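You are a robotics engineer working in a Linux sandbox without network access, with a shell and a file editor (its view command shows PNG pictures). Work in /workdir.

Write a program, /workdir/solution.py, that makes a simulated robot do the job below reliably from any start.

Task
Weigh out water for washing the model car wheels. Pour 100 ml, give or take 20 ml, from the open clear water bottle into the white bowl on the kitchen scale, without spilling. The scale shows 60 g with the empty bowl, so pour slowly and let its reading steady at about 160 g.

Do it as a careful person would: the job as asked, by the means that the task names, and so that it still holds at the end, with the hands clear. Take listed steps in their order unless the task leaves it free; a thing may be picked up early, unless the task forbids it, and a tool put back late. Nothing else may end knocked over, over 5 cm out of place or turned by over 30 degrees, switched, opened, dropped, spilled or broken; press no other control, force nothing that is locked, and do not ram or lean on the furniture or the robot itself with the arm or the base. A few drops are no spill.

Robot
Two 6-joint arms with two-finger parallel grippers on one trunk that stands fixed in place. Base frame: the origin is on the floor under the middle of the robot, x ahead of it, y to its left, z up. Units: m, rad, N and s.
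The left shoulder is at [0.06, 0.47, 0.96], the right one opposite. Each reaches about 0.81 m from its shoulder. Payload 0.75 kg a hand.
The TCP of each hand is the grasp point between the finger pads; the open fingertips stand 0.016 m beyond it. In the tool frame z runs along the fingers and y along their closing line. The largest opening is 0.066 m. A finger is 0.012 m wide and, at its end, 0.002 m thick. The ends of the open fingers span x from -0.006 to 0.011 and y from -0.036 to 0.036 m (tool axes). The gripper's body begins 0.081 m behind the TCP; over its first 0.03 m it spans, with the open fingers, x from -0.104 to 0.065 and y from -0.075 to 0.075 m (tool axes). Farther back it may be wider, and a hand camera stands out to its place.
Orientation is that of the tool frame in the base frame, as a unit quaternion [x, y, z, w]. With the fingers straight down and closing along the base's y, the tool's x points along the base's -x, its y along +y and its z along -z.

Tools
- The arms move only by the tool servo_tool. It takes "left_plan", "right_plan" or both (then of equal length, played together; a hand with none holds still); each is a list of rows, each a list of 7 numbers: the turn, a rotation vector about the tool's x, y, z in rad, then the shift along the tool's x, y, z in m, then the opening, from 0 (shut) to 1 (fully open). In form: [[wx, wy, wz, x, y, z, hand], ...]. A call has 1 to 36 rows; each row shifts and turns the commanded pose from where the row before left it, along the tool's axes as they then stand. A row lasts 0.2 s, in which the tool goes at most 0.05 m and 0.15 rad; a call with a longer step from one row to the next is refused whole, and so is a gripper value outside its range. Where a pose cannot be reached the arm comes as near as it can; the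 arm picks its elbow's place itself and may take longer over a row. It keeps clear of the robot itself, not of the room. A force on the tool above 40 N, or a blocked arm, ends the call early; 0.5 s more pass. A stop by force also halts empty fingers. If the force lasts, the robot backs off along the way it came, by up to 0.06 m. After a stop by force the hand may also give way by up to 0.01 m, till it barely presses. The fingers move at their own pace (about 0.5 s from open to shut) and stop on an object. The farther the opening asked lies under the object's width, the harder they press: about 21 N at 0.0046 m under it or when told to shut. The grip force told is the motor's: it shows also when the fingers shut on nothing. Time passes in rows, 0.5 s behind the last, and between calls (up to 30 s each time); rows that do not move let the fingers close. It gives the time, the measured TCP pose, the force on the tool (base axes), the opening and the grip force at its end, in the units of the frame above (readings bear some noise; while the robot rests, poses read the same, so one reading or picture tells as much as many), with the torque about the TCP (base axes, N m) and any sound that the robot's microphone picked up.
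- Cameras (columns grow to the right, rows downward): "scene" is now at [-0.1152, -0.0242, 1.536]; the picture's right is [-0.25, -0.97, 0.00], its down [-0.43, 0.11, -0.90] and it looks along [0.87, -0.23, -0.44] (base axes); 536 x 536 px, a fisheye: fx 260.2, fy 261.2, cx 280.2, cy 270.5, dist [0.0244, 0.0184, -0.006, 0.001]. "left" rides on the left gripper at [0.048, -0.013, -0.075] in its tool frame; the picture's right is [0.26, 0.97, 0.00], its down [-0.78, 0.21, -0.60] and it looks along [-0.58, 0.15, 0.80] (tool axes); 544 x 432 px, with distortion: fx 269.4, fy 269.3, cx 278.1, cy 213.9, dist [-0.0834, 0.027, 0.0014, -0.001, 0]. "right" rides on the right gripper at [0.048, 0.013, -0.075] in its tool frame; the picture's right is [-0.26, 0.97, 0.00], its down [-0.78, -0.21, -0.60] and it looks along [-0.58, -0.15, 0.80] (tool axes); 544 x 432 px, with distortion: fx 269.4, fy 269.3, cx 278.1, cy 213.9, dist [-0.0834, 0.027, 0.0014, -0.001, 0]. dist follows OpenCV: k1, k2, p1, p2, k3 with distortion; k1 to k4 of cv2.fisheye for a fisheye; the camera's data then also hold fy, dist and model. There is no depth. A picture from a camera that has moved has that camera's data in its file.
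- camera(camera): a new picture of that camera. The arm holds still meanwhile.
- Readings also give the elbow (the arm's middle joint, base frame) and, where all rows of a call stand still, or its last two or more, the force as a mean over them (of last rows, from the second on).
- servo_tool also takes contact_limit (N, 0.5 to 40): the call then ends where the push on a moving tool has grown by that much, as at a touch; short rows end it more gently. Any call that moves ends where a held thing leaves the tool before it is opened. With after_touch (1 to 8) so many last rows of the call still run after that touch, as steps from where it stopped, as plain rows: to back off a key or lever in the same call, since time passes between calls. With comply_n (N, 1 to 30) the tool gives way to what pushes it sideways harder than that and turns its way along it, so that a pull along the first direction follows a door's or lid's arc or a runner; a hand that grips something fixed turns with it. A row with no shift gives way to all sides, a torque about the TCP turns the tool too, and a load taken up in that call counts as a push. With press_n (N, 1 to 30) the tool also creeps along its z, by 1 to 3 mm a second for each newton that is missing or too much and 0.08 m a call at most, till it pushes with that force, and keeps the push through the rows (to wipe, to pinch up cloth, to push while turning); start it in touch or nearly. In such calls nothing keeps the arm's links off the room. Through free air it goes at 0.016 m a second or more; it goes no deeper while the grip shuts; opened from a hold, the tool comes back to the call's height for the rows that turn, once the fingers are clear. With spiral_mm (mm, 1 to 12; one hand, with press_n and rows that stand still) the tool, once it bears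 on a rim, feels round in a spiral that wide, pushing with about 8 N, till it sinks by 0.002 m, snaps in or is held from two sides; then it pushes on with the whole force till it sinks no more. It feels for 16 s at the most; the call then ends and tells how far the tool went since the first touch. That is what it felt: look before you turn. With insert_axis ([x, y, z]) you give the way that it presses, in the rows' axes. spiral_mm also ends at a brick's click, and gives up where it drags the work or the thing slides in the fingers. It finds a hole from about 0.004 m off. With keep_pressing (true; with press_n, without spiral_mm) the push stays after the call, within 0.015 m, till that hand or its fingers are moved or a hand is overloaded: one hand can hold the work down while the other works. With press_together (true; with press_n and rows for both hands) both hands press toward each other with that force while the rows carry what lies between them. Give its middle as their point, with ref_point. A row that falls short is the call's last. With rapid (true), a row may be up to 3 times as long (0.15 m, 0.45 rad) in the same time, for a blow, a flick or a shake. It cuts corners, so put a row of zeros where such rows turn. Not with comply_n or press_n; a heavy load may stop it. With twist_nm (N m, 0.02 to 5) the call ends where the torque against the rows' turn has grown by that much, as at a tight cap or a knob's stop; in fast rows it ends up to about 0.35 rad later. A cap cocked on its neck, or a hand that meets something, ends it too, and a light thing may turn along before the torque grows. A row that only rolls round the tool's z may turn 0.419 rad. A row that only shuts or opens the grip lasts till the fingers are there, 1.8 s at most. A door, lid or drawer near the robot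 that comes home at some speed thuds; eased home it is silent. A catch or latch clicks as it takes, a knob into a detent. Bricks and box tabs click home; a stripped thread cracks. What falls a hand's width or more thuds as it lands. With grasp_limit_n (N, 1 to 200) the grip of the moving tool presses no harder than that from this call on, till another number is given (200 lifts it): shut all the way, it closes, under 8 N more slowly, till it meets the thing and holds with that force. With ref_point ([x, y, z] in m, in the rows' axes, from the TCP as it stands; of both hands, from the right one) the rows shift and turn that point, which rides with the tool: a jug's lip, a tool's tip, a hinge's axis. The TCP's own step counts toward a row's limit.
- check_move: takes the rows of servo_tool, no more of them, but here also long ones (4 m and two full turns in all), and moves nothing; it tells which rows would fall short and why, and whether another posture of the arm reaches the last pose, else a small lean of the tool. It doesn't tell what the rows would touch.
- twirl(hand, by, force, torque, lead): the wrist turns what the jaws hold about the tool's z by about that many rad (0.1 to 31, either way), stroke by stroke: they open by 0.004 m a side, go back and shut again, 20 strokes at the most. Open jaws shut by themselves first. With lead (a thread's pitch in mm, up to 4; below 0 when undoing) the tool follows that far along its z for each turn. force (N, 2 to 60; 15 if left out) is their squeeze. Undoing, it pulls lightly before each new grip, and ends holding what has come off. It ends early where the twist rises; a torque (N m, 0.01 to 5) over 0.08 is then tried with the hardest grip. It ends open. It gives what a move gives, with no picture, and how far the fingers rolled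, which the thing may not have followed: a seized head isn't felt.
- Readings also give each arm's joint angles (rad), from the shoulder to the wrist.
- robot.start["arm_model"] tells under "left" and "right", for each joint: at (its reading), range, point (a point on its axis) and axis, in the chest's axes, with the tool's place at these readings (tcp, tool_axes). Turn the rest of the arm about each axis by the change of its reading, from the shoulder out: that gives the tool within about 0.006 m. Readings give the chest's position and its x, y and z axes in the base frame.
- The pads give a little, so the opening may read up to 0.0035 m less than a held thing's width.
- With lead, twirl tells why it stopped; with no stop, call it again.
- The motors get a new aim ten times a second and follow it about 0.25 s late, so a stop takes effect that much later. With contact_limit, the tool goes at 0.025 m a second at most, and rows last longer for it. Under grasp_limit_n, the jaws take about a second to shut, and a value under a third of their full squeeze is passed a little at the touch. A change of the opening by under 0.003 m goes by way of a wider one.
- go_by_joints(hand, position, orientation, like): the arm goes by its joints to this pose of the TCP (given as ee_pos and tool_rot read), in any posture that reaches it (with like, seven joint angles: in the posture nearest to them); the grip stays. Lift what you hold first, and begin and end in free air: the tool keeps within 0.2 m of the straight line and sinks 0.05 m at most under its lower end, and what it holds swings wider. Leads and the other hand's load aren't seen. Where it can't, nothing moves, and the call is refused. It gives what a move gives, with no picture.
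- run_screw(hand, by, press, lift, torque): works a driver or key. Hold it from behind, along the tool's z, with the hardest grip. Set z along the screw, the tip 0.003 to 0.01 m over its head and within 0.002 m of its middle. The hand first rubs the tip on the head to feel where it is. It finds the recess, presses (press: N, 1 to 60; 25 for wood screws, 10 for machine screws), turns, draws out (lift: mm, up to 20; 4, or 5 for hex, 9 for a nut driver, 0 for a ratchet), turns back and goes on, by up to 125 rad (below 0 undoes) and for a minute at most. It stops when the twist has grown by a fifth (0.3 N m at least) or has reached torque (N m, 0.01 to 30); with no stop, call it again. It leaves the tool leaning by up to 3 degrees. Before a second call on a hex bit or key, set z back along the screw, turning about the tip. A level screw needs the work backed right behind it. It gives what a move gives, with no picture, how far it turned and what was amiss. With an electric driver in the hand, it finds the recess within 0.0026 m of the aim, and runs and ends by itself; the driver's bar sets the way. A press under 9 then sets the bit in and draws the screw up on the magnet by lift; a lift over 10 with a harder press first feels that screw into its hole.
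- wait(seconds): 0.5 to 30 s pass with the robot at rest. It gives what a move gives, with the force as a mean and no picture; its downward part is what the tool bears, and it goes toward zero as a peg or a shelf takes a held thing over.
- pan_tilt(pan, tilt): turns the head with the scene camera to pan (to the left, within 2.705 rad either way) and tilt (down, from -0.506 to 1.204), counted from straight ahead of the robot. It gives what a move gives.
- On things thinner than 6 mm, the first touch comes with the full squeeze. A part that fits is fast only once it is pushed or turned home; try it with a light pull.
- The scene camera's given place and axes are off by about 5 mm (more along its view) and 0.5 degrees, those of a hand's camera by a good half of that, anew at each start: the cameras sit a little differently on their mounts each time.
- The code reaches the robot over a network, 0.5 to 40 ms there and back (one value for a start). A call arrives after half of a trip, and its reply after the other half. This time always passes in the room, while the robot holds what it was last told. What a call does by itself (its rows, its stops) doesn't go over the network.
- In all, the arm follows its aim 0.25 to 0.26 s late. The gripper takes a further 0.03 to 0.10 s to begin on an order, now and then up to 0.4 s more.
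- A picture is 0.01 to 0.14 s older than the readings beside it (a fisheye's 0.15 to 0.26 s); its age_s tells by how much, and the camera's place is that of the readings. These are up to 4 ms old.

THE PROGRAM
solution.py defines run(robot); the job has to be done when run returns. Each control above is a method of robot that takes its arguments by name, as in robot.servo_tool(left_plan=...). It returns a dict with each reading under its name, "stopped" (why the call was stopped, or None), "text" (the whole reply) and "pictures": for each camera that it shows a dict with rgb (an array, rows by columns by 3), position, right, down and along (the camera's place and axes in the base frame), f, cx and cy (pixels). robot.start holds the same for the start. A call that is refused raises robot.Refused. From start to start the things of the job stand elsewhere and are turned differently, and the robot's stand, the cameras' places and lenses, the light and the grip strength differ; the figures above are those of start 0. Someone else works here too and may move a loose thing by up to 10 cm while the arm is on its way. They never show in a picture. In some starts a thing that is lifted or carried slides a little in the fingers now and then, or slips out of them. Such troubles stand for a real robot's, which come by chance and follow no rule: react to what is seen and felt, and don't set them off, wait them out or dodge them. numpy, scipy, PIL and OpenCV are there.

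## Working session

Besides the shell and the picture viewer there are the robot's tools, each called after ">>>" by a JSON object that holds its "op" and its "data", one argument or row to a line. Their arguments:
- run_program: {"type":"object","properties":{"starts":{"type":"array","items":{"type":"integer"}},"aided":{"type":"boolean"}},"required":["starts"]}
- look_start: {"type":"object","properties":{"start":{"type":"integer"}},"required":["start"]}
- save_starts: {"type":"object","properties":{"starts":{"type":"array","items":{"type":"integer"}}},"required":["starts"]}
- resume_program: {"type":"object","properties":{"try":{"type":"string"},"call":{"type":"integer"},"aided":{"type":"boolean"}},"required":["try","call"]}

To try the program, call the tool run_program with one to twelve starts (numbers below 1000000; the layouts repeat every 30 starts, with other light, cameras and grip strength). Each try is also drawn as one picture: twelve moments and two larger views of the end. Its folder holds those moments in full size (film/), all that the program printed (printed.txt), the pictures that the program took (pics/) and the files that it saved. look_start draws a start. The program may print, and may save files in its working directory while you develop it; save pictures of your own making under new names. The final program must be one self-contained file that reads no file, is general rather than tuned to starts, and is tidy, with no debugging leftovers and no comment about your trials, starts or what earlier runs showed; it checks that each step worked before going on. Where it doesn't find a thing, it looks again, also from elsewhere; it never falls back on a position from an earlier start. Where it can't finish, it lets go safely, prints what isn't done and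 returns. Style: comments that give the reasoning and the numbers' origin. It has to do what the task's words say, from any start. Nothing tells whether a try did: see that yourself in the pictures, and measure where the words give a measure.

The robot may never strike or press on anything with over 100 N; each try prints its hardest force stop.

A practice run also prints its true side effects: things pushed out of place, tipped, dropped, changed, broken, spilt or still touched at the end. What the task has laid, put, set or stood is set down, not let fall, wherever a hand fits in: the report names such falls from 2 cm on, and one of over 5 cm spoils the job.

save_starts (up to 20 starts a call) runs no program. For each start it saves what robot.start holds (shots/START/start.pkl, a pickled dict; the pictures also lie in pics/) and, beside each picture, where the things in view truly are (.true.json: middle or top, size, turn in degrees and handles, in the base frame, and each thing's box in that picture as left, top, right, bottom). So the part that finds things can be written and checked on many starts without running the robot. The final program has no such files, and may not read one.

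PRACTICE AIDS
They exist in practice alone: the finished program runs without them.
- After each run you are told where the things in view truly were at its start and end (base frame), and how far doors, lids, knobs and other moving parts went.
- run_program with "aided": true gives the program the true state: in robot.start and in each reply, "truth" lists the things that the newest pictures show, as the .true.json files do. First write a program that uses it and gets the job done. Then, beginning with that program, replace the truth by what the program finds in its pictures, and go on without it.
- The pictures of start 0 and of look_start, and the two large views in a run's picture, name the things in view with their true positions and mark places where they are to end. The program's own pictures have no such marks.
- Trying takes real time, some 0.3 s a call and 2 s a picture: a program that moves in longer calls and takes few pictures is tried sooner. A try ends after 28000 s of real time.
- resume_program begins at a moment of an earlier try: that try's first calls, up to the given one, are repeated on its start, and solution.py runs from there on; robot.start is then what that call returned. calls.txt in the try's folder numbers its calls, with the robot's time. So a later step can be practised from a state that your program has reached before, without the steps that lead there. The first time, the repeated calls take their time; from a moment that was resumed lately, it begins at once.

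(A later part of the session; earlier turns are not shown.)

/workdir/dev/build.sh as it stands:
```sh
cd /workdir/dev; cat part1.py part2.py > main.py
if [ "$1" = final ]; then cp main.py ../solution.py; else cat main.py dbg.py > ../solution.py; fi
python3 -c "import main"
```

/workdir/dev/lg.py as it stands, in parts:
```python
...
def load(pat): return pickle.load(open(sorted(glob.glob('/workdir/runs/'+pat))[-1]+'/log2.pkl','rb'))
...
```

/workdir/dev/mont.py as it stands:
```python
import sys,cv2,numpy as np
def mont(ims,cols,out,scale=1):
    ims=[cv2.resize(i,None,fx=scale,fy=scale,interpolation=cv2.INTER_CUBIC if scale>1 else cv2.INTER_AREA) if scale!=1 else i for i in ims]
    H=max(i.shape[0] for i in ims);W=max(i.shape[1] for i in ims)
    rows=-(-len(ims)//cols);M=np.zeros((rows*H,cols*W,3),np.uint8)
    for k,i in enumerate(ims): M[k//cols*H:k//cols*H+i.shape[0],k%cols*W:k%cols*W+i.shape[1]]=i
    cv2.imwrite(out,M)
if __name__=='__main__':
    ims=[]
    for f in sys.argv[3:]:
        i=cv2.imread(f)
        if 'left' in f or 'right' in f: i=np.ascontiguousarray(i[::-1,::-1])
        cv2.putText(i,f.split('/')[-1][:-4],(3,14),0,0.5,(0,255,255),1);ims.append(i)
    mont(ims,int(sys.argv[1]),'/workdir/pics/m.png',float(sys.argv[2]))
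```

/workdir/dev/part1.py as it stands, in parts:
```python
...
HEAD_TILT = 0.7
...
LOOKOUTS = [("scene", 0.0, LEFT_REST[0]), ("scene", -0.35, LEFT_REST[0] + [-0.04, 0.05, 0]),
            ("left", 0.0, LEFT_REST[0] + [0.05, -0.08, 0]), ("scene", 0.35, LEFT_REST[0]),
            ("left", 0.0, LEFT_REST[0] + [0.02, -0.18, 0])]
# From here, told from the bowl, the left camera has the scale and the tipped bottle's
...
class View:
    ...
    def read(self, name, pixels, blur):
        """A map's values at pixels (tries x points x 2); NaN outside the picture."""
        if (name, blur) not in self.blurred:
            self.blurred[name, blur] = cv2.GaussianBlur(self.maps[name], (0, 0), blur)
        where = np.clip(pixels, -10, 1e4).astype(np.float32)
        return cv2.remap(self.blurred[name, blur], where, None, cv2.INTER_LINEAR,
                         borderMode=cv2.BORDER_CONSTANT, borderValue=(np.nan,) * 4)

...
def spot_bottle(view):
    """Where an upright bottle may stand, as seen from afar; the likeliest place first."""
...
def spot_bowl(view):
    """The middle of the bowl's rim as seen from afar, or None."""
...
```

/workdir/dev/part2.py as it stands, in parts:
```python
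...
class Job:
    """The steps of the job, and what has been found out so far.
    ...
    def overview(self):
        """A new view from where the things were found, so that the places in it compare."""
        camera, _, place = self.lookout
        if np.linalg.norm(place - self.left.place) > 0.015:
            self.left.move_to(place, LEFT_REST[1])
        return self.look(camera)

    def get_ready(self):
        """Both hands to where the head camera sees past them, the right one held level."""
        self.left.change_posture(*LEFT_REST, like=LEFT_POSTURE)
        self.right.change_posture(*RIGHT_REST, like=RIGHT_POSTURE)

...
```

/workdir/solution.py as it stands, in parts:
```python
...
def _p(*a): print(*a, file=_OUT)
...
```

View /workdir/runs/014_start315/film.png

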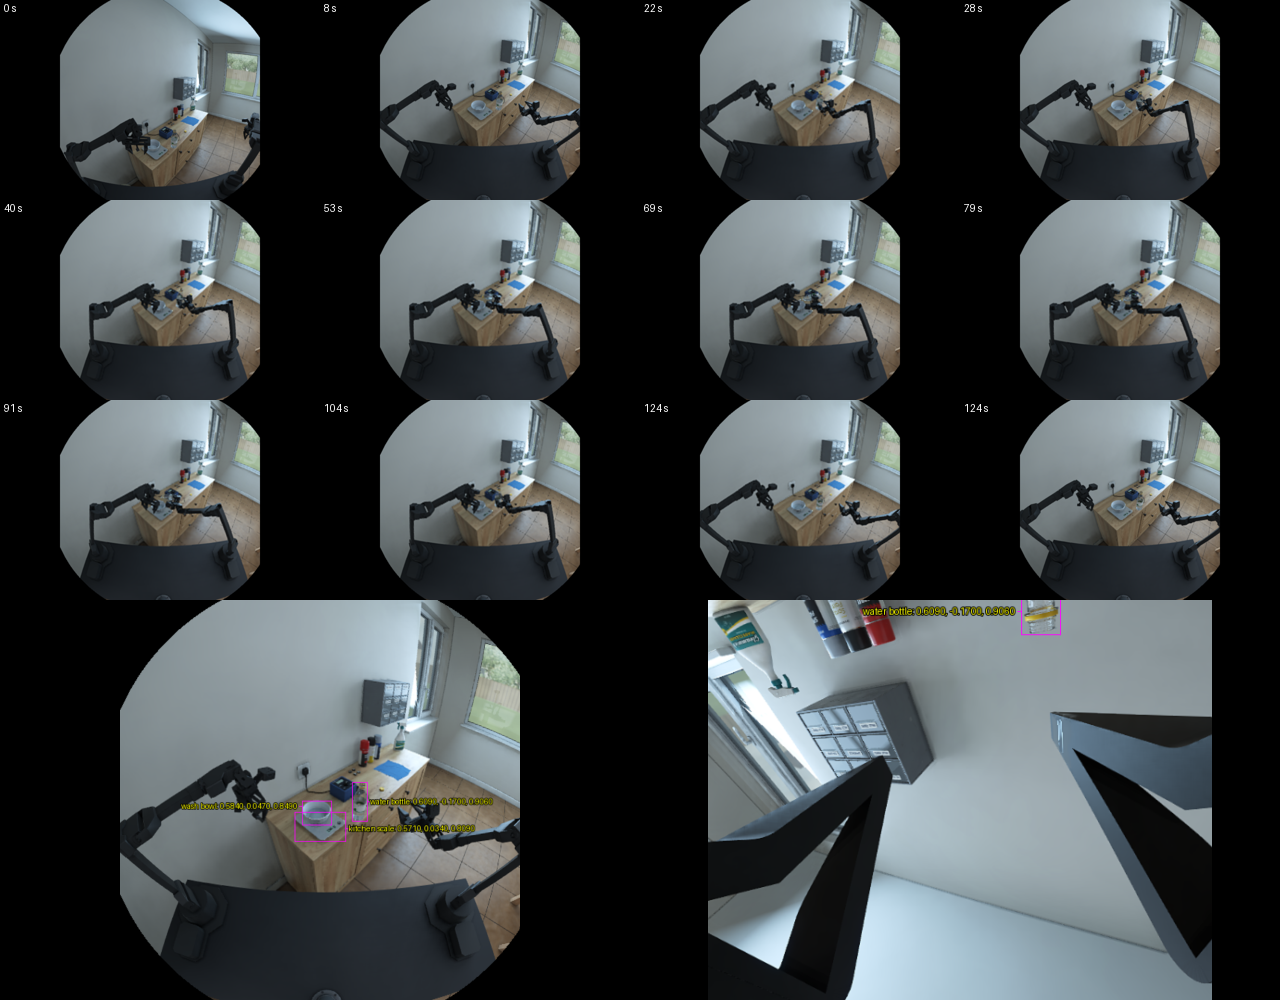

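```bash
cd /workdir/dev; cat lg.py; cat t26.py; python3 lg.py '014*315' 155 163
```

```text
import pickle,sys,glob,numpy as np
from scipy.spatial.transform import Rotation as Rot
np.set_printoptions(precision=1,suppress=True,linewidth=220)
def load(pat): return pickle.load(open(sorted(glob.glob('/workdir/runs/'+pat))[-1]+'/log2.pkl','rb'))
if __name__=='__main__':
    L=load(sys.argv[1]);a,b=int(sys.argv[2]),int(sys.argv[3])
    for i,(tag,kw,r) in enumerate(L):
        if a<=i<=b:
            tb=[np.array(t['centre'])*1000 for t in r.get('truth',[]) if t['name']=='water bottle']
            if 'right_ee_pos' in r:
                R=Rot.from_quat(r['right_tool_rot']).as_matrix();pl=np.array(kw.get('right_plan',[[0]*7]))
                print(i,tag[:5],'L' if 'left_plan' in kw else '',r['t'],'cmd',R@pl[:,3:6].sum(0)*1000,'read',np.array(r['right_ee_pos'])*1000,'roll',np.degrees(np.arctan2(-R[2,1],-R[2,0])).round(1),'F',np.array(r['right_contact_force']),r['right_opening'],r['right_grip_force'],*tb,r['stopped'] or '')
            else: print(i,kw.get('camera'),*tb)
from data2 import *
import sys
for s in sys.argv[1:]:
    L=load(s);last=None;print(s);r0=None
    for i,(tag,kw,r) in enumerate(L):
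        if 'right_opening' in r: r0=r
        for t in r.get('truth',[]):
            if t['name']=='water bottle':
                if r0['right_opening']>0.062 or (last is not None and last[2]>0.062) or t['centre'][2]<0.909:
                    cur=(np.array(t['centre'])*1000,t['yaw'],r0['right_opening'])
                    if last is None or np.abs(cur[0]-last[0]).max()>0.5 or cur[1]!=last[1] or (cur[2]>0.062)!=(last[2]>0.062): print('  ',i,tag[:6],*cur)
                    last=cur
155 servo  109.0 cmd [ -1.5  -0.6 -44.4] read [ 617.5 -175.8  894.3] roll -1.4 F [-11.7  -6.7   6.9] 0.0582 31.7 [ 611. -170.  907.] 
156 right [ 611. -170.  907.]
157 servo  110.3 cmd [ 1.2  3.8 -2. ] read [ 620.3 -173.3  894.5] roll -1.3 F [-13.5  -8.4   6.8] 0.0582 31.6 [ 614. -167.  907.] 
158 right [ 614. -167.  907.]
159 right [ 614. -167.  907.]
160 servo  113.6 cmd [0. 0. 0.] read [ 620.6 -173.1  894.4] roll -1.2 F [ 0.8  0.6 -1.1] 0.0659 0.1 [ 614. -168.  906.] 
161 servo  115.7 cmd [-33.9 -20.3  14.4] read [ 585.6 -190.2  886.2] roll -1.2 F [ 13.6   6.9 -11.8] 0.0659 0.0 [ 609. -170.  906.] 
162 servo  117.3 cmd [-77.8 -45.4  13.9] read [ 509.2 -235.9  904.7] roll -1.4 F [  9.    6.5 -11.3] 0.0659 0.0 [ 609. -170.  906.] 
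163 servo  119.6 cmd [-83.4 -88.9 109.6] read [ 438.5 -328.7 1025.4] roll -0.4 F [11.1  6.3 -9.8] 0.0659 0.1 [ 609. -170.  906.] 
```

```bash
cd /workdir/dev; cat > t33.py <<'E'
import glob,pickle,numpy as np,sys
from scipy.spatial.transform import Rotation as Rot
np.set_printoptions(precision=1,suppress=True,linewidth=220)
for d in sorted(sum([glob.glob(f'/workdir/runs/{p}_*') for p in sys.argv[1:]],[])):
    try: L=pickle.load(open(d+'/log2.pkl','rb'))
    except Exception: continue
    def bot(i,step):
        while 0<=i<len(L):
            for t in L[i][2].get('truth',[]):
                if t['name']=='water bottle': return np.array(t['centre'])*1000,t['yaw']
            i+=step
        return np.zeros(3),0
    S=[i for i,(tag,kw,r) in enumerate(L) if 'right_plan' in kw]
    for a,b,c,z in zip(S,S[1:],S[2:],[S[0]]+S):
        if L[a][1]['right_plan'][0][6]==0 and L[b][1]['right_plan'][0][6]==1:
            R=Rot.from_quat(L[b][2]['right_tool_rot']).as_matrix()
            P=[np.array(L[k][2]['right_ee_pos'])*1000 for k in (z,a,b,c)]
            cmd=lambda k:np.array(L[k][1]['right_plan'])[:,3:6].sum(0)*1000
            b0,y0=bot(b-1,-1);b1,y1=bot(b,1);b2,y2=bot(c+1,1)
            R2=Rot.from_quat(L[c][2]['right_tool_rot']).as_matrix()
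            print(d[-12:],b,'last cmd',cmd(a),'did',(P[1]-P[0])@R,'| open did',(P[2]-P[1])@R,'| back cmd',cmd(c),'did',(P[3]-P[2])@R,'rot',np.degrees(Rot.from_matrix(R.T@R2).as_rotvec()),'| bottle',(b1-b0)@R,y1-y0,(b2-b1)@R,y2-y1)
E
python3 t33.py 011 012 013 014
```

```text
011_start231 177 last cmd [16.9  1.   0.8] did [15.1 -0.5  1.2] | open did [-2.  -0.   0.3] | back cmd [-11.5   1.  -40.3] did [ 13.    3.7 -39.4] rot [-0.4  1.7  0.2] | bottle [ 1.   0.7 -0.8] 0.0 [0. 0. 0.] -1.0
011_start232 172 last cmd [42.7 -5.9  0.5] did [40.4 -7.5 -0.2] | open did [0.  0.2 0.3] | back cmd [-11.7  -3.8 -39.9] did [  5.7  -5.9 -38.5] rot [ 0.2  1.5 -0.3] | bottle [ 1.1  0.2 -0.9] 0.0 [0. 0. 0.] 0.0
012_start241 46 last cmd [-34.5   1.2   2.9] did [-23.1   0.8   1. ] | open did [-2.1 -0.1  0. ] | back cmd [-14.6   1.2 -39.1] did [-16.7   0.9 -37.9] rot [ 0.1 -0.2  0.2] | bottle [ 1.  -0.  -0.1] 0.0 [0. 0. 0.] 0.0
012_start241 214 last cmd [42.1 -1.5 -1.5] did [40.3 -1.6 -1.8] | open did [-1.1 -1.4  0.9] | back cmd [-14.6   1.2 -39.3] did [  4.    0.9 -39.7] rot [-0.1  1.5  0.2] | bottle [ 1.  -0.9 -0.6] -1.0 [0. 0. 0.] 0.0
012_start249 260 last cmd [11.1  1.4 -0. ] did [ 8.4 -0.4  0.2] | open did [-1.7 -0.2  0. ] | back cmd [-12.7   0.6 -40.2] did [  9.7   2.1 -37.9] rot [0.1 1.6 0. ] | bottle [1.9 0.1 3.6] 0.0 [0. 0. 0.] 0.0
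012_start251 43 last cmd [-34.8  -2.   -0. ] did [-21.7  -2.8  -2. ] | open did [-0.8  0.1 -0.2] | back cmd [-12.2   0.3 -40.2] did [-13.4  -2.7 -38.3] rot [ 0.3 -0.2 -0.2] | bottle [ 0.9  1.4 -0.3] 0.0 [0. 0. 0.] 0.0
012_start251 201 last cmd [16.7  4.2 -0.3] did [14.7  3.6 -0.3] | open did [0.3 1.4 0.5] | back cmd [-12.1   0.4 -40.3] did [ 13.1   0.9 -39.4] rot [-0.1  1.9  0. ] | bottle [1. 0. 0.] 0.0 [0. 0. 0.] 0.0
012_start252 45 last cmd [-35.2  -1.2   0.3] did [-25.1   0.6  -0.3] | open did [-6.5 -0.1  0.1] | back cmd [-12.7  -3.3 -39.7] did [-13.5  -3.7 -38.7] rot [-0.3  0.1 -0.2] | bottle [1.  0.7 2.7] 0.0 [0. 0. 0.] 0.0
012_start252 90 last cmd [-35.   -1.5   0.1] did [-25.2   0.2  -0.6] | open did [-2.6 -1.  -0.3] | back cmd [-12.7  -3.4 -39.7] did [-16.5  -3.4 -38.4] rot [ 0.1 -0.4 -0.2] | bottle [ 1.  -0.5  0.8] 0.0 [0. 0. 0.] 0.0
012_start252 248 last cmd [39.3  1.3  3.1] did [38.3 -0.8  3.7] | open did [-1.   0.1  0.8] | back cmd [-12.8  -3.3 -40.1] did [  4.1  -2.6 -37.6] rot [ 0.2  1.2 -0.1] | bottle [1. 0. 0.] 0.0 [0. 0. 0.] 0.0
012_start254 168 last cmd [42.5  2.5  0.5] did [40.5  1.5  0.9] | open did [-0.1  0.   0.3] | back cmd [-12.1   1.4 -40.2] did [  7.    0.6 -37.9] rot [-0.   1.7  0. ] | bottle [ 0.9  1.4 -0.2] 0.0 [ 0.   0.9 -3. ] 7.0
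013_start240 43 last cmd [-34.4  -0.   -1. ] did [-23.4  -0.4  -1.9] | open did [-3.7  0.2 -0.1] | back cmd [-11.7  -0.1 -40.1] did [-12.9  -0.7 -38.5] rot [-0.   0.2  0. ] | bottle [ 1.  -0.3 -1.4] 0.0 [0. 0. 0.] 0.0
013_start240 90 last cmd [-34.7   0.   -0.3] did [-24.9  -0.2  -1. ] | open did [-1.2  0.3 -0.3] | back cmd [-11.8   0.3 -40.2] did [-13.5  -0.6 -38.6] rot [ 0.  -0.3 -0.1] | bottle [ 1.   1.4 -0.3] 0.0 [0. 0. 0.] 0.0
013_start240 133 last cmd [-35.   -0.   -0.1] did [-24.2  -0.2  -1.3] | open did [-1.8 -0.  -0. ] | back cmd [-11.7   0.1 -40.2] did [-15.5  -0.2 -38.6] rot [ 0.  -0.3 -0.1] | bottle [1. 0. 0.] 0.0 [0. 0. 0.] 0.0
013_start240 293 last cmd [43.2  1.3  1.1] did [41.5 -0.8  0.1] | open did [0.1 0.2 0.2] | back cmd [-11.7   0.1 -40.6] did [  5.1   0.6 -37.6] rot [0.  1.2 0.1] | bottle [1. 0. 0.] 1.0 [0. 0. 0.] 0.0
013_start242 152 last cmd [44.5 -0.6  0.1] did [42.4 -3.4 -0.6] | open did [0.  0.3 0.3] | back cmd [-12.2  -0.8 -40.3] did [  5.8  -0.2 -37.7] rot [0.2 1.1 0.1] | bottle [ 1. -0.  0.] 0.0 [0. 0. 0.] 0.0
013_start243 163 last cmd [43.2 -1.  -1.6] did [40.7 -2.2 -2.2] | open did [-0.2 -0.1  0.4] | back cmd [-13.1  -0.2 -39.8] did [  3.8  -0.9 -39. ] rot [-0.1  1.4  0.1] | bottle [1.  0.9 0.4] 0.0 [0. 0. 0.] 0.0
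013_start244 163 last cmd [43.5  0.8 -3.2] did [41.6  0.8 -3.8] | open did [ 0.1 -0.1  0.8] | back cmd [-14.4  -0.2 -39.4] did [  4.   -0.1 -37.9] rot [-0.   1.6 -0.1] | bottle [ 1.  0. -0.] 0.0 [0. 0. 0.] 0.0
013_start245 177 last cmd [44.7  1.9  0.6] did [43.1  1.4  0.1] | open did [0.5 0.3 1. ] | back cmd [-11.6   2.1 -40.3] did [  7.    1.9 -38.1] rot [0.1 1.5 0. ] | bottle [ 1.   1.4 -0.3] 0.0 [0. 0. 0.] 1.0
013_start246 47 last cmd [-34.9   0.1  -0.4] did [-27.5   0.7  -1.2] | open did [-4.9 -0.2 -0.1] | back cmd [-12.3  -0.8 -39.9] did [-16.7  -1.3 -38.6] rot [ 0.2 -0.4 -0.1] | bottle [ 5.  -2.2 -2.3] 1.0 [ 1.  -1.7 -3.2] -10.0
013_start246 218 last cmd [39.3 -0.4 -0.2] did [37.4 -0.4 -0.8] | open did [-0.  -0.2  0.4] | back cmd [-12.2  -0.7 -40. ] did [  3.   -2.1 -38. ] rot [-0.2  1.2  0.1] | bottle [ 1.   1.3 -0.5] 0.0 [-0.  -0.5 -5.8] 15.0
013_start249 168 last cmd [ 7.  -2.1 -0.3] did [ 3.5 -0.4  0. ] | open did [ 0.2 -0.1  0.1] | back cmd [-12.6   0.6 -40.3] did [ 10.9  -1.2 -39.2] rot [0.6 1.6 0.1] | bottle [ 2.   1.4 -0.2] 0.0 [ 0.1 -0.  -3.6] 9.0
013_start269 180 last cmd [ 6.7  1.  -0.6] did [4.8 0.4 0.2] | open did [-0.4 -1.6  0.1] | back cmd [-11.5   2.  -40.8] did [ 12.5   5.1 -38.7] rot [-0.3  1.9  0.1] | bottle [ 0.9  1.5 -0.2] 0.0 [ 0.1 -0.2 -1.4] 2.0
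014_start307 173 last cmd [44.9  2.3 -0.2] did [43.   0.1 -0.1] | open did [0.3 1.3 0.8] | back cmd [-12.7  -3.2 -39.9] did [  8.2  -2.3 -40.4] rot [ 0.1  1.5 -0.4] | bottle [1. 0. 0.] 0.0 [0. 0. 0.] 0.0
014_start308 153 last cmd [45.   1.4 -1.6] did [42.8 -1.1 -1.4] | open did [1.9 0.8 0. ] | back cmd [-13.8  -0.2 -39.6] did [  3.8   0.6 -38.5] rot [ 0.1  1.5 -0.1] | bottle [ 1.  0. -0.] 0.0 [0. 0. 0.] 0.0
014_start310 156 last cmd [43.   1.3 -0.9] did [41.2  0.3 -0.4] | open did [0.  0.1 0.3] | back cmd [-13.   -0.4 -39.8] did [  5.1   0.7 -38.6] rot [-0.2  1.7  0.1] | bottle [ 1.  0. -0.] 0.0 [0. 0. 0.] 0.0
014_start313 168 last cmd [42.   4.3  2.6] did [40.   3.7  4. ] | open did [-0.1 -0.1  0.4] | back cmd [-11.5   1.1 -40.7] did [  7.    0.8 -40.2] rot [-0.2  1.6  0. ] | bottle [ 1.   0.6 -0.8] 0.0 [0. 0. 0.] 0.0
014_start315 160 last cmd [1.9 2.7 3. ] did [-0.3  0.8  3.7] | open did [0.1 0.  0.4] | back cmd [-11.4  -0.6 -40.5] did [ 10.    1.9 -38.5] rot [-0.4  1.8  0. ] | bottle [ 1.  -0.9 -0.4] 0.0 [ 0.3  0.7 -5.3] -14.0
014_start316 152 last cmd [43.6 -0.1  3.7] did [41.3 -0.8  3.6] | open did [0.3 0.2 0.5] | back cmd [-10.3  -1.5 -40.8] did [  6.6  -1.9 -37.7] rot [ 0.1  1.6 -0.2] | bottle [ 0.9 -1.4  0.5] 0.0 [0. 0. 0.] 0.0
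014_start317 159 last cmd [43.5  1.3  1.4] did [35.6 -0.6  2. ] | open did [3.6 0.4 0.5] | back cmd [-12.4   2.2 -40. ] did [  7.2   1.6 -38.8] rot [0.2 1.8 0.3] | bottle [1.  0.8 0.6] 0.0 [0. 0. 0.] 0.0
014_start318 168 last cmd [ 5.8  1.  -0.3] did [ 3.6 -0.2 -0.3] | open did [-0.  -0.   0.2] | back cmd [-11.9  -1.1 -40.3] did [ 10.3   0.3 -38.6] rot [-0.2  1.7 -0.2] | bottle [1. 0. 0.] 0.0 [0. 0. 0.] 0.0
```

```bash
cd /workdir/dev; cat > tail_look.py <<'E'

def run(robot):
    np.set_printoptions(precision=0, suppress=True)
    job = Job(robot)
    job.get_ready()
    for lookout in LOOKOUTS:
        job.lookout = lookout
        robot.pan_tilt(pan=lookout[1], tilt=HEAD_TILT)
        view = job.overview()
        bowl, bottles = spot_bowl(view), spot_bottle(view)
        print(lookout[:2], None if bowl is None else bowl * 1000, [b * 1000 for b in bottles])
E
cat part1.py part2.py tail_look.py > ../solution.py
```

```text
(no output)
```

>>> {"op": "run_program", "data": {
  "starts": [319,320,324,325,326,327,328,329],
  "aided": true
}}

```text
start 319: the program ran to its end; ended at 25 s after 20 calls; force stops 0; side effects: none; picture: runs/015_start319/film.png
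truly, at the start (base frame, m): water bottle middle [0.605, -0.134, 0.906], turned 65.0 degrees; wash bowl middle [0.584, 0.047, 0.849], turned -135.0 degrees; kitchen scale middle [0.571, 0.034, 0.809], turned -45.0 degrees; kitchen scale tare button middle [0.549, -0.066, 0.819], slid to -0.0 (shut 0.0, open 0.002)
truly, at the end (base frame, m): water bottle middle [0.605, -0.134, 0.906], turned 65.0 degrees; wash bowl middle [0.584, 0.047, 0.849], turned -135.0 degrees; kitchen scale middle [0.571, 0.034, 0.809], turned -45.0 degrees; kitchen scale tare button middle [0.549, -0.066, 0.819], slid to -0.0 (shut 0.0, open 0.002); soldering iron cord middle [0.735, -0.21, 0.808]; soldering station heat dial middle [0.791, -0.115, 0.887], turned to 0.0 degrees (shut 0.0, open 270.0)
truly, parts that move: kitchen scale tare button slides from 0 (shut) to 2 (open) mm: -0 at the start, -0 to -0 on the way, -0 at the end; soldering station heat dial turns from 0 (shut) to 270 (open) degrees: 0 at the start, 0 to 0 on the way, 0 at the end
('scene', 0.0) [579.  47. 879.] [array([ 598., -133.,  900.])]
('scene', -0.35) [583.  50. 879.] [array([ 602., -134.,  900.])]
('left', 0.0) [582.  75. 879.] [array([ 620., -101.,  900.])]
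('scene', 0.35) [581.  53. 879.] [array([ 597., -132.,  900.])]
('left', 0.0) None [array([610., -99., 900.])]

start 320: the program ran to its end; ended at 25 s after 21 calls; force stops 0; side effects: none; picture: runs/015_start320/film.png
truly, at the start (base frame, m): water bottle middle [0.611, -0.136, 0.906], turned 82.0 degrees; wash bowl middle [0.549, 0.011, 0.849], turned -135.0 degrees; kitchen scale tare button middle [0.514, -0.101, 0.819], slid to -0.0 (shut 0.0, open 0.002); kitchen scale middle [0.536, -0.001, 0.809], turned -45.0 degrees
truly, at the end (base frame, m): water bottle middle [0.611, -0.136, 0.906], turned 82.0 degrees; wash bowl middle [0.549, 0.011, 0.849], turned -135.0 degrees; kitchen scale tare button middle [0.514, -0.101, 0.819], slid to -0.0 (shut 0.0, open 0.002); kitchen scale middle [0.536, -0.001, 0.809], turned -45.0 degrees; soldering iron cord middle [0.699, -0.246, 0.808]; soldering station heat dial middle [0.755, -0.15, 0.887], turned to 0.0 degrees (shut 0.0, open 270.0); soldering station middle [0.791, -0.157, 0.84], turned -45.0 degrees; lid middle [0.813, -0.389, 0.806], turned -135.0 degrees; soldering iron middle [0.832, -0.193, 0.834], turned -45.0 degrees
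truly, parts that move: kitchen scale tare button slides from 0 (shut) to 2 (open) mm: -0 at the start, -0 to -0 on the way, -0 at the end; soldering station heat dial turns from 0 (shut) to 270 (open) degrees: 0 at the start, 0 to 0 on the way, 0 at the end
('scene', 0.0) [561.  13. 879.] [array([ 618., -137.,  900.])]
('scene', -0.35) [560.  10. 879.] [array([ 619., -140.,  900.])]
('left', 0.0) [542.  15. 879.] [array([ 597., -125.,  900.])]
('scene', 0.35) [556.  14. 879.] [array([ 615., -136.,  900.])]
('left', 0.0) [546.  13. 879.] [array([ 602., -131.,  900.])]

start 324: the program ran to its end; ended at 26 s after 21 calls; force stops 0; side effects: none; picture: runs/015_start324/film.png
truly, at the start (base frame, m): water bottle middle [0.634, -0.157, 0.906], turned -84.0 degrees; wash bowl middle [0.584, 0.047, 0.849], turned -135.0 degrees; kitchen scale middle [0.571, 0.034, 0.809], turned -45.0 degrees
truly, at the end (base frame, m): water bottle middle [0.634, -0.157, 0.906], turned -84.0 degrees; wash bowl middle [0.584, 0.047, 0.849], turned -135.0 degrees; kitchen scale middle [0.571, 0.034, 0.809], turned -45.0 degrees; kitchen scale tare button middle [0.549, -0.066, 0.819], slid to -0.0 (shut 0.0, open 0.002); soldering iron cord middle [0.735, -0.21, 0.808]; soldering station heat dial middle [0.791, -0.115, 0.887], turned to 0.0 degrees (shut 0.0, open 270.0)
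truly, parts that move: soldering station heat dial turns from 0 (shut) to 270 (open) degrees: 0 at the start, 0 to 0 on the way, 0 at the end; kitchen scale tare button slides from 0 (shut) to 2 (open) mm: -0 at the start, -0 to -0 on the way, -0 at the end
('scene', 0.0) [579.  49. 879.] [array([ 624., -155.,  900.])]
('scene', -0.35) [582.  47. 879.] [array([ 626., -158.,  900.])]
('left', 0.0) [585.  43. 879.] [array([ 617., -161.,  900.])]
('scene', 0.35) [573.  46. 879.] [array([ 619., -155.,  900.])]
('left', 0.0) None [array([ 631., -171.,  900.])]

start 325: the program ran to its end; ended at 25 s after 21 calls; force stops 0; side effects: none; picture: runs/015_start325/film.png
truly, at the start (base frame, m): water bottle middle [0.579, -0.163, 0.906], turned 30.0 degrees; wash bowl middle [0.549, 0.011, 0.849], turned -135.0 degrees; kitchen scale middle [0.536, -0.001, 0.809], turned -45.0 degrees
truly, at the end (base frame, m): water bottle middle [0.579, -0.163, 0.906], turned 30.0 degrees; wash bowl middle [0.549, 0.011, 0.849], turned -135.0 degrees; kitchen scale middle [0.536, -0.001, 0.809], turned -45.0 degrees; kitchen scale tare button middle [0.514, -0.101, 0.819], slid to -0.0 (shut 0.0, open 0.002); soldering iron cord middle [0.699, -0.246, 0.808]; soldering station heat dial middle [0.755, -0.15, 0.887], turned to 0.0 degrees (shut 0.0, open 270.0); soldering station middle [0.791, -0.157, 0.84], turned -45.0 degrees; lid middle [0.813, -0.389, 0.806], turned -135.0 degrees; soldering iron middle [0.832, -0.193, 0.834], turned -45.0 degrees
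truly, parts that move: soldering station heat dial turns from 0 (shut) to 270 (open) degrees: 0 at the start, 0 to 0 on the way, 0 at the end; kitchen scale tare button slides from 0 (shut) to 2 (open) mm: -0 at the start, -0 to -0 on the way, -0 at the end
('scene', 0.0) [553.  11. 879.] [array([ 582., -166.,  900.])]
('scene', -0.35) [551.   6. 879.] [array([ 580., -167.,  900.])]
('left', 0.0) [549.  13. 879.] [array([ 565., -152.,  900.])]
('scene', 0.35) [552.  10. 879.] [array([ 578., -165.,  900.])]
('left', 0.0) [561.   9. 879.] [array([ 580., -165.,  900.])]

start 326: the program ran to its end; ended at 25 s after 21 calls; force stops 0; side effects: none; picture: runs/015_start326/film.png
truly, at the start (base frame, m): water bottle middle [0.643, -0.091, 0.906], turned 136.0 degrees; wash bowl middle [0.619, 0.082, 0.849], turned -135.0 degrees; kitchen scale tare button middle [0.585, -0.03, 0.819], slid to -0.0 (shut 0.0, open 0.002); kitchen scale middle [0.607, 0.069, 0.809], turned -45.0 degrees
truly, at the end (base frame, m): water bottle middle [0.643, -0.091, 0.906], turned 136.0 degrees; wash bowl middle [0.619, 0.082, 0.849], turned -135.0 degrees; kitchen scale tare button middle [0.585, -0.03, 0.819], slid to -0.0 (shut 0.0, open 0.002); kitchen scale middle [0.607, 0.069, 0.809], turned -45.0 degrees; soldering iron cord middle [0.77, -0.175, 0.808]
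truly, parts that move: kitchen scale tare button slides from 0 (shut) to 2 (open) mm: -0 at the start, -0 to -0 on the way, -0 at the end
('scene', 0.0) [611.  77. 879.] [array([635., -91., 900.])]
('scene', -0.35) [615.  76. 879.] [array([640., -92., 900.])]
('left', 0.0) [602.  80. 879.] [array([626., -89., 900.])]
('scene', 0.35) [612.  79. 879.] [array([636., -90., 900.])]
('left', 0.0) None [array([624., -88., 900.])]

start 327: the program ran to its end; ended at 26 s after 22 calls; force stops 0; side effects: none; picture: runs/015_start327/film.png
truly, at the start (base frame, m): water bottle middle [0.554, -0.188, 0.906], turned 112.0 degrees; wash bowl middle [0.549, 0.011, 0.849], turned -135.0 degrees; kitchen scale tare button middle [0.514, -0.101, 0.819], slid to -0.0 (shut 0.0, open 0.002); kitchen scale middle [0.536, -0.001, 0.809], turned -45.0 degrees
truly, at the end (base frame, m): water bottle middle [0.554, -0.188, 0.906], turned 112.0 degrees; wash bowl middle [0.549, 0.011, 0.849], turned -135.0 degrees; kitchen scale middle [0.536, -0.001, 0.809], turned -45.0 degrees; kitchen scale tare button middle [0.514, -0.101, 0.819], slid to -0.0 (shut 0.0, open 0.002); soldering iron cord middle [0.699, -0.246, 0.808]; soldering station heat dial middle [0.755, -0.15, 0.887], turned to 0.0 degrees (shut 0.0, open 270.0); lid middle [0.813, -0.389, 0.806], turned -135.0 degrees; soldering station middle [0.791, -0.157, 0.84], turned -45.0 degrees; soldering iron middle [0.832, -0.193, 0.834], turned -45.0 degrees
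truly, parts that move: kitchen scale tare button slides from 0 (shut) to 2 (open) mm: -0 at the start, -0 to -0 on the way, -0 at the end; soldering station heat dial turns from 0 (shut) to 270 (open) degrees: 0 at the start, 0 to 0 on the way, 0 at the end
('scene', 0.0) [555.  26. 879.] [array([ 557., -179.,  900.])]
('scene', -0.35) [555.  23. 879.] [array([ 561., -181.,  900.])]
('left', 0.0) None []
('scene', 0.35) [552.  25. 879.] [array([ 555., -179.,  900.])]
('left', 0.0) None [array([ 534., -175.,  900.])]

start 328: the program ran to its end; ended at 26 s after 21 calls; force stops 0; side effects: none; picture: runs/015_start328/film.png
truly, at the start (base frame, m): water bottle middle [0.602, -0.157, 0.906], turned 4.0 degrees; wash bowl middle [0.584, 0.047, 0.849], turned -135.0 degrees; kitchen scale tare button middle [0.549, -0.066, 0.819], slid to -0.0 (shut 0.0, open 0.002); kitchen scale middle [0.571, 0.034, 0.809], turned -45.0 degrees
truly, at the end (base frame, m): water bottle middle [0.602, -0.157, 0.906], turned 4.0 degrees; wash bowl middle [0.584, 0.047, 0.849], turned -135.0 degrees; kitchen scale middle [0.571, 0.034, 0.809], turned -45.0 degrees; kitchen scale tare button middle [0.549, -0.066, 0.819], slid to -0.0 (shut 0.0, open 0.002); soldering iron cord middle [0.735, -0.21, 0.808]; soldering station heat dial middle [0.791, -0.114, 0.887], turned to 0.0 degrees (shut 0.0, open 270.0)
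truly, parts that move: kitchen scale tare button slides from 0 (shut) to 2 (open) mm: -0 at the start, -0 to -0 on the way, -0 at the end; soldering station heat dial turns from 0 (shut) to 270 (open) degrees: 0 at the start, 0 to 0 on the way, 0 at the end
('scene', 0.0) [600.  54. 879.] [array([ 615., -158.,  900.])]
('scene', -0.35) [603.  52. 879.] [array([ 619., -160.,  900.])]
('left', 0.0) [582.  38. 879.] [array([ 578., -164.,  900.])]
('scene', 0.35) [600.  52. 879.] [array([ 611., -156.,  900.])]
('left', 0.0) None [array([ 591., -172.,  900.])]

start 329: the program ran to its end; ended at 26 s after 21 calls; force stops 0; side effects: none; picture: runs/015_start329/film.png
truly, at the start (base frame, m): water bottle middle [0.648, -0.101, 0.906], turned -19.0 degrees; wash bowl middle [0.584, 0.047, 0.849], turned -135.0 degrees; kitchen scale tare button middle [0.549, -0.066, 0.819], slid to -0.0 (shut 0.0, open 0.002); kitchen scale middle [0.571, 0.034, 0.809], turned -45.0 degrees
truly, at the end (base frame, m): water bottle middle [0.648, -0.101, 0.906], turned -19.0 degrees; wash bowl middle [0.584, 0.047, 0.849], turned -135.0 degrees; kitchen scale middle [0.571, 0.034, 0.809], turned -45.0 degrees; kitchen scale tare button middle [0.549, -0.066, 0.819], slid to -0.0 (shut 0.0, open 0.002); soldering iron cord middle [0.735, -0.21, 0.808]; soldering station heat dial middle [0.791, -0.115, 0.887], turned to 0.0 degrees (shut 0.0, open 270.0)
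truly, parts that move: kitchen scale tare button slides from 0 (shut) to 2 (open) mm: -0 at the start, -0 to -0 on the way, -0 at the end; soldering station heat dial turns from 0 (shut) to 270 (open) degrees: 0 at the start, 0 to 0 on the way, 0 at the end
('scene', 0.0) [576.  46. 879.] [array([ 640., -105.,  900.])]
('scene', -0.35) [573.  49. 879.] [array([ 636., -100.,  900.])]
('left', 0.0) [610.  41. 879.] [array([ 670., -115.,  900.])]
('scene', 0.35) [580.  46. 879.] [array([ 645., -106.,  900.])]
('left', 0.0) None [array([ 676., -116.,  900.])]
```

```bash
cd /workdir/dev; ls ../runs/015_start327/pics; python3 mont.py 4 0.7 $(for s in 327 324 326 320; do ls ../runs/015_start$s/pics/*left.png | tail -2 | head -1; done) $(for s in 327 324 326 320; do ls ../runs/015_start$s/pics/*left.png | tail -1; done)
```

```text
000_left.json
000_left.png
000_right.json
000_right.png
000_scene.json
000_scene.png
007_scene.json
007_scene.png
011_scene.json
011_scene.png
015_left.json
015_left.png
020_scene.json
020_scene.png
025_left.json
025_left.png
```

View /workdir/pics/m.png

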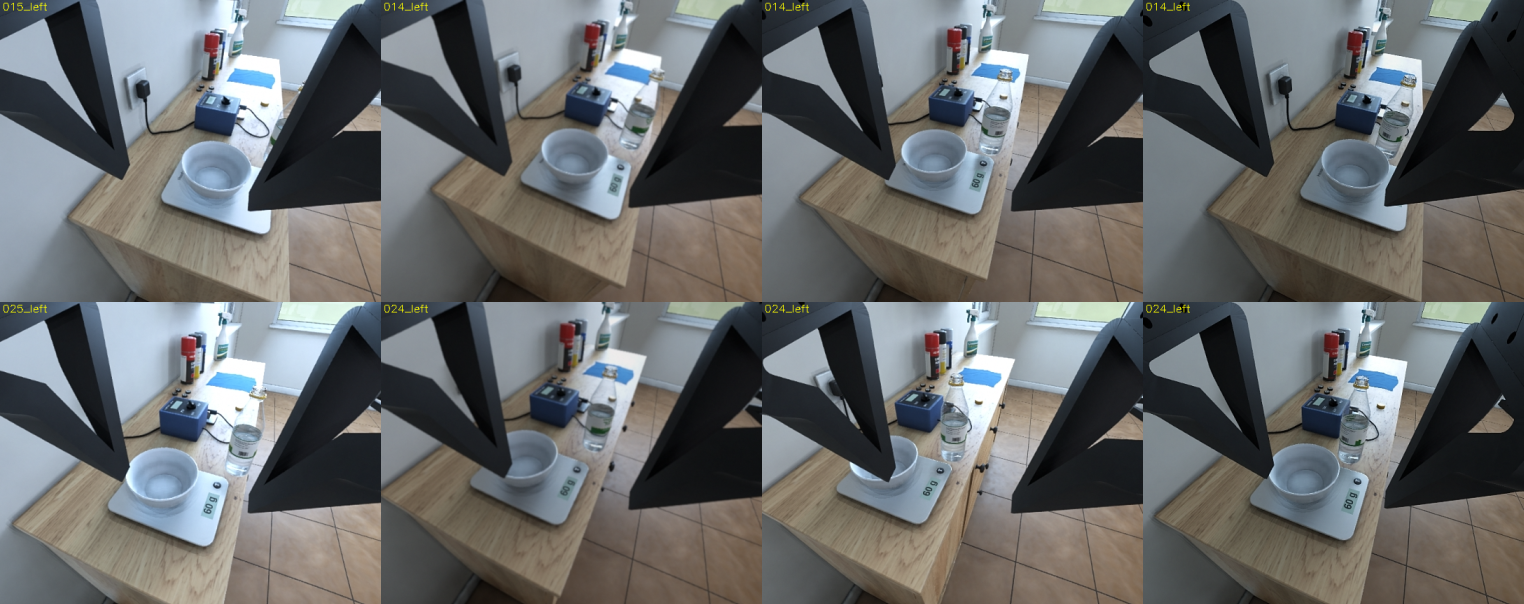

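```bash
cd /workdir/dev; python3 - <<'E'
s=open('part1.py').read()
s=s.replace('LEFT_REST[0] + [0.02, -0.18, 0])]','LEFT_REST[0] + [0.03, -0.13, 0])]')
open('part1.py','w').write(s)
E
sh build.sh; cat >> ../solution.py <<'E'

_ft = Job.find_things; _N = []
def _fake(s):
    b = _ft(s); _N.append(1)
    if len(_N) == 1:
        a = np.random.default_rng(int(b[0] * 1e6)).uniform(0, 2 * np.pi); r = np.random.default_rng(int(-b[1] * 1e6)).uniform(0.03, 0.1)
        b = b + r * np.array([np.cos(a), np.sin(a), 0]); _p('FAKE', b * 1000)
    return b
Job.find_things = _fake
E
```

```text
(no output)
```

>>> {"op": "run_program", "data": {
  "starts": [349,350,354,355,356,357,358],
  "aided": true
}}

```text
start 349: the program ran to its end; ended at 136 s after 183 calls; force stops 0; side effects: none; picture: runs/016_start349/film.png
truly, at the start (base frame, m): water bottle middle [0.605, -0.134, 0.906], turned 65.0 degrees; wash bowl middle [0.584, 0.047, 0.849], turned -135.0 degrees; kitchen scale tare button middle [0.549, -0.066, 0.819], slid to -0.0 (shut 0.0, open 0.002); kitchen scale middle [0.571, 0.034, 0.809], turned -45.0 degrees
truly, at the end (base frame, m): water bottle middle [0.604, -0.133, 0.906], turned 74.0 degrees; wash bowl middle [0.584, 0.047, 0.849], turned -135.0 degrees; kitchen scale tare button middle [0.549, -0.066, 0.819], slid to -0.0 (shut 0.0, open 0.002); kitchen scale middle [0.571, 0.034, 0.809], turned -45.0 degrees
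truly, parts that move: kitchen scale tare button slides from 0 (shut) to 2 (open) mm: -0 at the start, -0 to -0 on the way, -0 at the end; soldering station heat dial turns from 0 (shut) to 270 (open) degrees: 0 at the start, 0 to 0 on the way, 0 at the end
By the scale, 95 ml are in the bowl, as asked.

start 350: the program ran to its end; ended at 178 s after 232 calls; force stops 0; side effects: none; picture: runs/016_start350/film.png
truly, at the start (base frame, m): water bottle middle [0.611, -0.136, 0.906], turned 82.0 degrees; wash bowl middle [0.549, 0.011, 0.849], turned -135.0 degrees; kitchen scale middle [0.536, -0.001, 0.809], turned -45.0 degrees; kitchen scale tare button middle [0.514, -0.101, 0.819], slid to -0.0 (shut 0.0, open 0.002)
truly, at the end (base frame, m): water bottle middle [0.609, -0.137, 0.906], turned 79.0 degrees; wash bowl middle [0.549, 0.011, 0.849], turned -135.0 degrees; kitchen scale tare button middle [0.514, -0.101, 0.819], slid to -0.0 (shut 0.0, open 0.002); soldering iron cord middle [0.699, -0.246, 0.808]; kitchen scale middle [0.536, -0.001, 0.809], turned -45.0 degrees; soldering station middle [0.791, -0.157, 0.84], turned -45.0 degrees
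truly, parts that move: kitchen scale tare button slides from 0 (shut) to 2 (open) mm: -0 at the start, -0 to -0 on the way, -0 at the end; soldering station heat dial turns from 0 (shut) to 270 (open) degrees: 0 at the start, 0 to 0 on the way, 0 at the end
By the scale, 98 ml are in the bowl, as asked.

start 354: the program ran to its end; ended at 128 s after 174 calls; force stops 0; side effects: none; picture: runs/016_start354/film.png
truly, at the start (base frame, m): water bottle middle [0.634, -0.157, 0.906], turned -84.0 degrees; wash bowl middle [0.584, 0.047, 0.849], turned -135.0 degrees; kitchen scale middle [0.571, 0.034, 0.809], turned -45.0 degrees; kitchen scale tare button middle [0.549, -0.066, 0.819], slid to -0.0 (shut 0.0, open 0.002)
truly, at the end (base frame, m): water bottle middle [0.634, -0.156, 0.906], turned -84.0 degrees; wash bowl middle [0.584, 0.047, 0.849], turned -135.0 degrees; kitchen scale tare button middle [0.549, -0.066, 0.819], slid to -0.0 (shut 0.0, open 0.002); kitchen scale middle [0.571, 0.034, 0.809], turned -45.0 degrees; soldering station heat dial middle [0.791, -0.115, 0.887], turned to 0.0 degrees (shut 0.0, open 270.0)
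truly, parts that move: kitchen scale tare button slides from 0 (shut) to 2 (open) mm: -0 at the start, -0 to -0 on the way, -0 at the end; soldering station heat dial turns from 0 (shut) to 270 (open) degrees: 0 at the start, 0 to 0 on the way, 0 at the end; top sideboard drawer slides from 0 (shut) to 308 (open) mm: 0 at the start, 0 to 0 on the way, 0 at the end
By the scale, 95 ml are in the bowl, as asked.

start 355: the program ran to its end; ended at 124 s after 169 calls; force stops 0; side effects: none; picture: runs/016_start355/film.png
truly, at the start (base frame, m): water bottle middle [0.579, -0.163, 0.906], turned 30.0 degrees; wash bowl middle [0.549, 0.011, 0.849], turned -135.0 degrees; kitchen scale tare button middle [0.514, -0.101, 0.819], slid to -0.0 (shut 0.0, open 0.002); kitchen scale middle [0.536, -0.001, 0.809], turned -45.0 degrees
truly, at the end (base frame, m): water bottle middle [0.577, -0.164, 0.906], turned 30.0 degrees; wash bowl middle [0.549, 0.011, 0.849], turned -135.0 degrees; kitchen scale tare button middle [0.514, -0.101, 0.819], slid to -0.0 (shut 0.0, open 0.002); soldering station heat dial middle [0.755, -0.15, 0.887], turned to 0.0 degrees (shut 0.0, open 270.0); kitchen scale middle [0.536, -0.001, 0.809], turned -45.0 degrees; soldering station middle [0.791, -0.157, 0.84], turned -45.0 degrees; lid middle [0.813, -0.389, 0.806], turned -135.0 degrees
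truly, parts that move: kitchen scale tare button slides from 0 (shut) to 2 (open) mm: -0 at the start, -0 to -0 on the way, -0 at the end; soldering station heat dial turns from 0 (shut) to 270 (open) degrees: 0 at the start, 0 to 0 on the way, 0 at the end
By the scale, 99 ml are in the bowl, as asked.

start 356: the program ran to its end; ended at 139 s after 181 calls; force stops 0; side effects: none; picture: runs/016_start356/film.png
truly, at the start (base frame, m): water bottle middle [0.643, -0.091, 0.906], turned 136.0 degrees; wash bowl middle [0.619, 0.082, 0.849], turned -135.0 degrees; kitchen scale middle [0.607, 0.069, 0.809], turned -45.0 degrees
truly, at the end (base frame, m): water bottle middle [0.642, -0.091, 0.906], turned 139.0 degrees; wash bowl middle [0.619, 0.082, 0.849], turned -135.0 degrees; kitchen scale tare button middle [0.585, -0.03, 0.819], slid to -0.0 (shut 0.0, open 0.002); kitchen scale middle [0.607, 0.069, 0.809], turned -45.0 degrees
truly, parts that move: soldering station heat dial turns from 0 (shut) to 270 (open) degrees: 0 at the start, 0 to 0 on the way, 0 at the end; kitchen scale tare button slides from 0 (shut) to 2 (open) mm: -0 at the start, -0 to -0 on the way, -0 at the end
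By the scale, 100 ml are in the bowl, as asked.

start 357: the program ran to its end; ended at 143 s after 192 calls; force stops 0; side effects: none; picture: runs/016_start357/film.png
truly, at the start (base frame, m): water bottle middle [0.554, -0.188, 0.906], turned 112.0 degrees; wash bowl middle [0.549, 0.011, 0.849], turned -135.0 degrees; kitchen scale tare button middle [0.514, -0.101, 0.819], slid to -0.0 (shut 0.0, open 0.002); kitchen scale middle [0.536, -0.001, 0.809], turned -45.0 degrees
truly, at the end (base frame, m): water bottle middle [0.541, -0.19, 0.906], turned 137.0 degrees; wash bowl middle [0.549, 0.011, 0.849], turned -135.0 degrees; kitchen scale tare button middle [0.514, -0.101, 0.819], slid to -0.0 (shut 0.0, open 0.002); soldering station heat dial middle [0.755, -0.15, 0.887], turned to 0.0 degrees (shut 0.0, open 270.0); kitchen scale middle [0.536, -0.001, 0.809], turned -45.0 degrees; soldering station middle [0.791, -0.157, 0.84], turned -45.0 degrees
truly, parts that move: kitchen scale tare button slides from 0 (shut) to 2 (open) mm: -0 at the start, -0 to -0 on the way, -0 at the end; soldering station heat dial turns from 0 (shut) to 270 (open) degrees: 0 at the start, 0 to 0 on the way, 0 at the end
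By the scale, 96 ml are in the bowl, as asked.

start 358: the program ran to its end; ended at 128 s after 175 calls; force stops 0; side effects: none; picture: runs/016_start358/film.png
truly, at the start (base frame, m): water bottle middle [0.602, -0.157, 0.906], turned 4.0 degrees; wash bowl middle [0.584, 0.047, 0.849], turned -135.0 degrees; kitchen scale tare button middle [0.549, -0.066, 0.819], slid to -0.0 (shut 0.0, open 0.002); kitchen scale middle [0.571, 0.034, 0.809], turned -45.0 degrees
truly, at the end (base frame, m): water bottle middle [0.604, -0.157, 0.906], turned 1.0 degrees; wash bowl middle [0.584, 0.047, 0.849], turned -135.0 degrees; kitchen scale tare button middle [0.549, -0.066, 0.819], slid to -0.0 (shut 0.0, open 0.002); kitchen scale middle [0.571, 0.034, 0.809], turned -45.0 degrees; soldering station heat dial middle [0.791, -0.115, 0.887], turned to 0.0 degrees (shut 0.0, open 270.0)
truly, parts that move: kitchen scale tare button slides from 0 (shut) to 2 (open) mm: -0 at the start, -0 to -0 on the way, -0 at the end; soldering station heat dial turns from 0 (shut) to 270 (open) degrees: 0 at the start, 0 to 0 on the way, 0 at the end
By the scale, 95 ml are in the bowl, as asked.
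```

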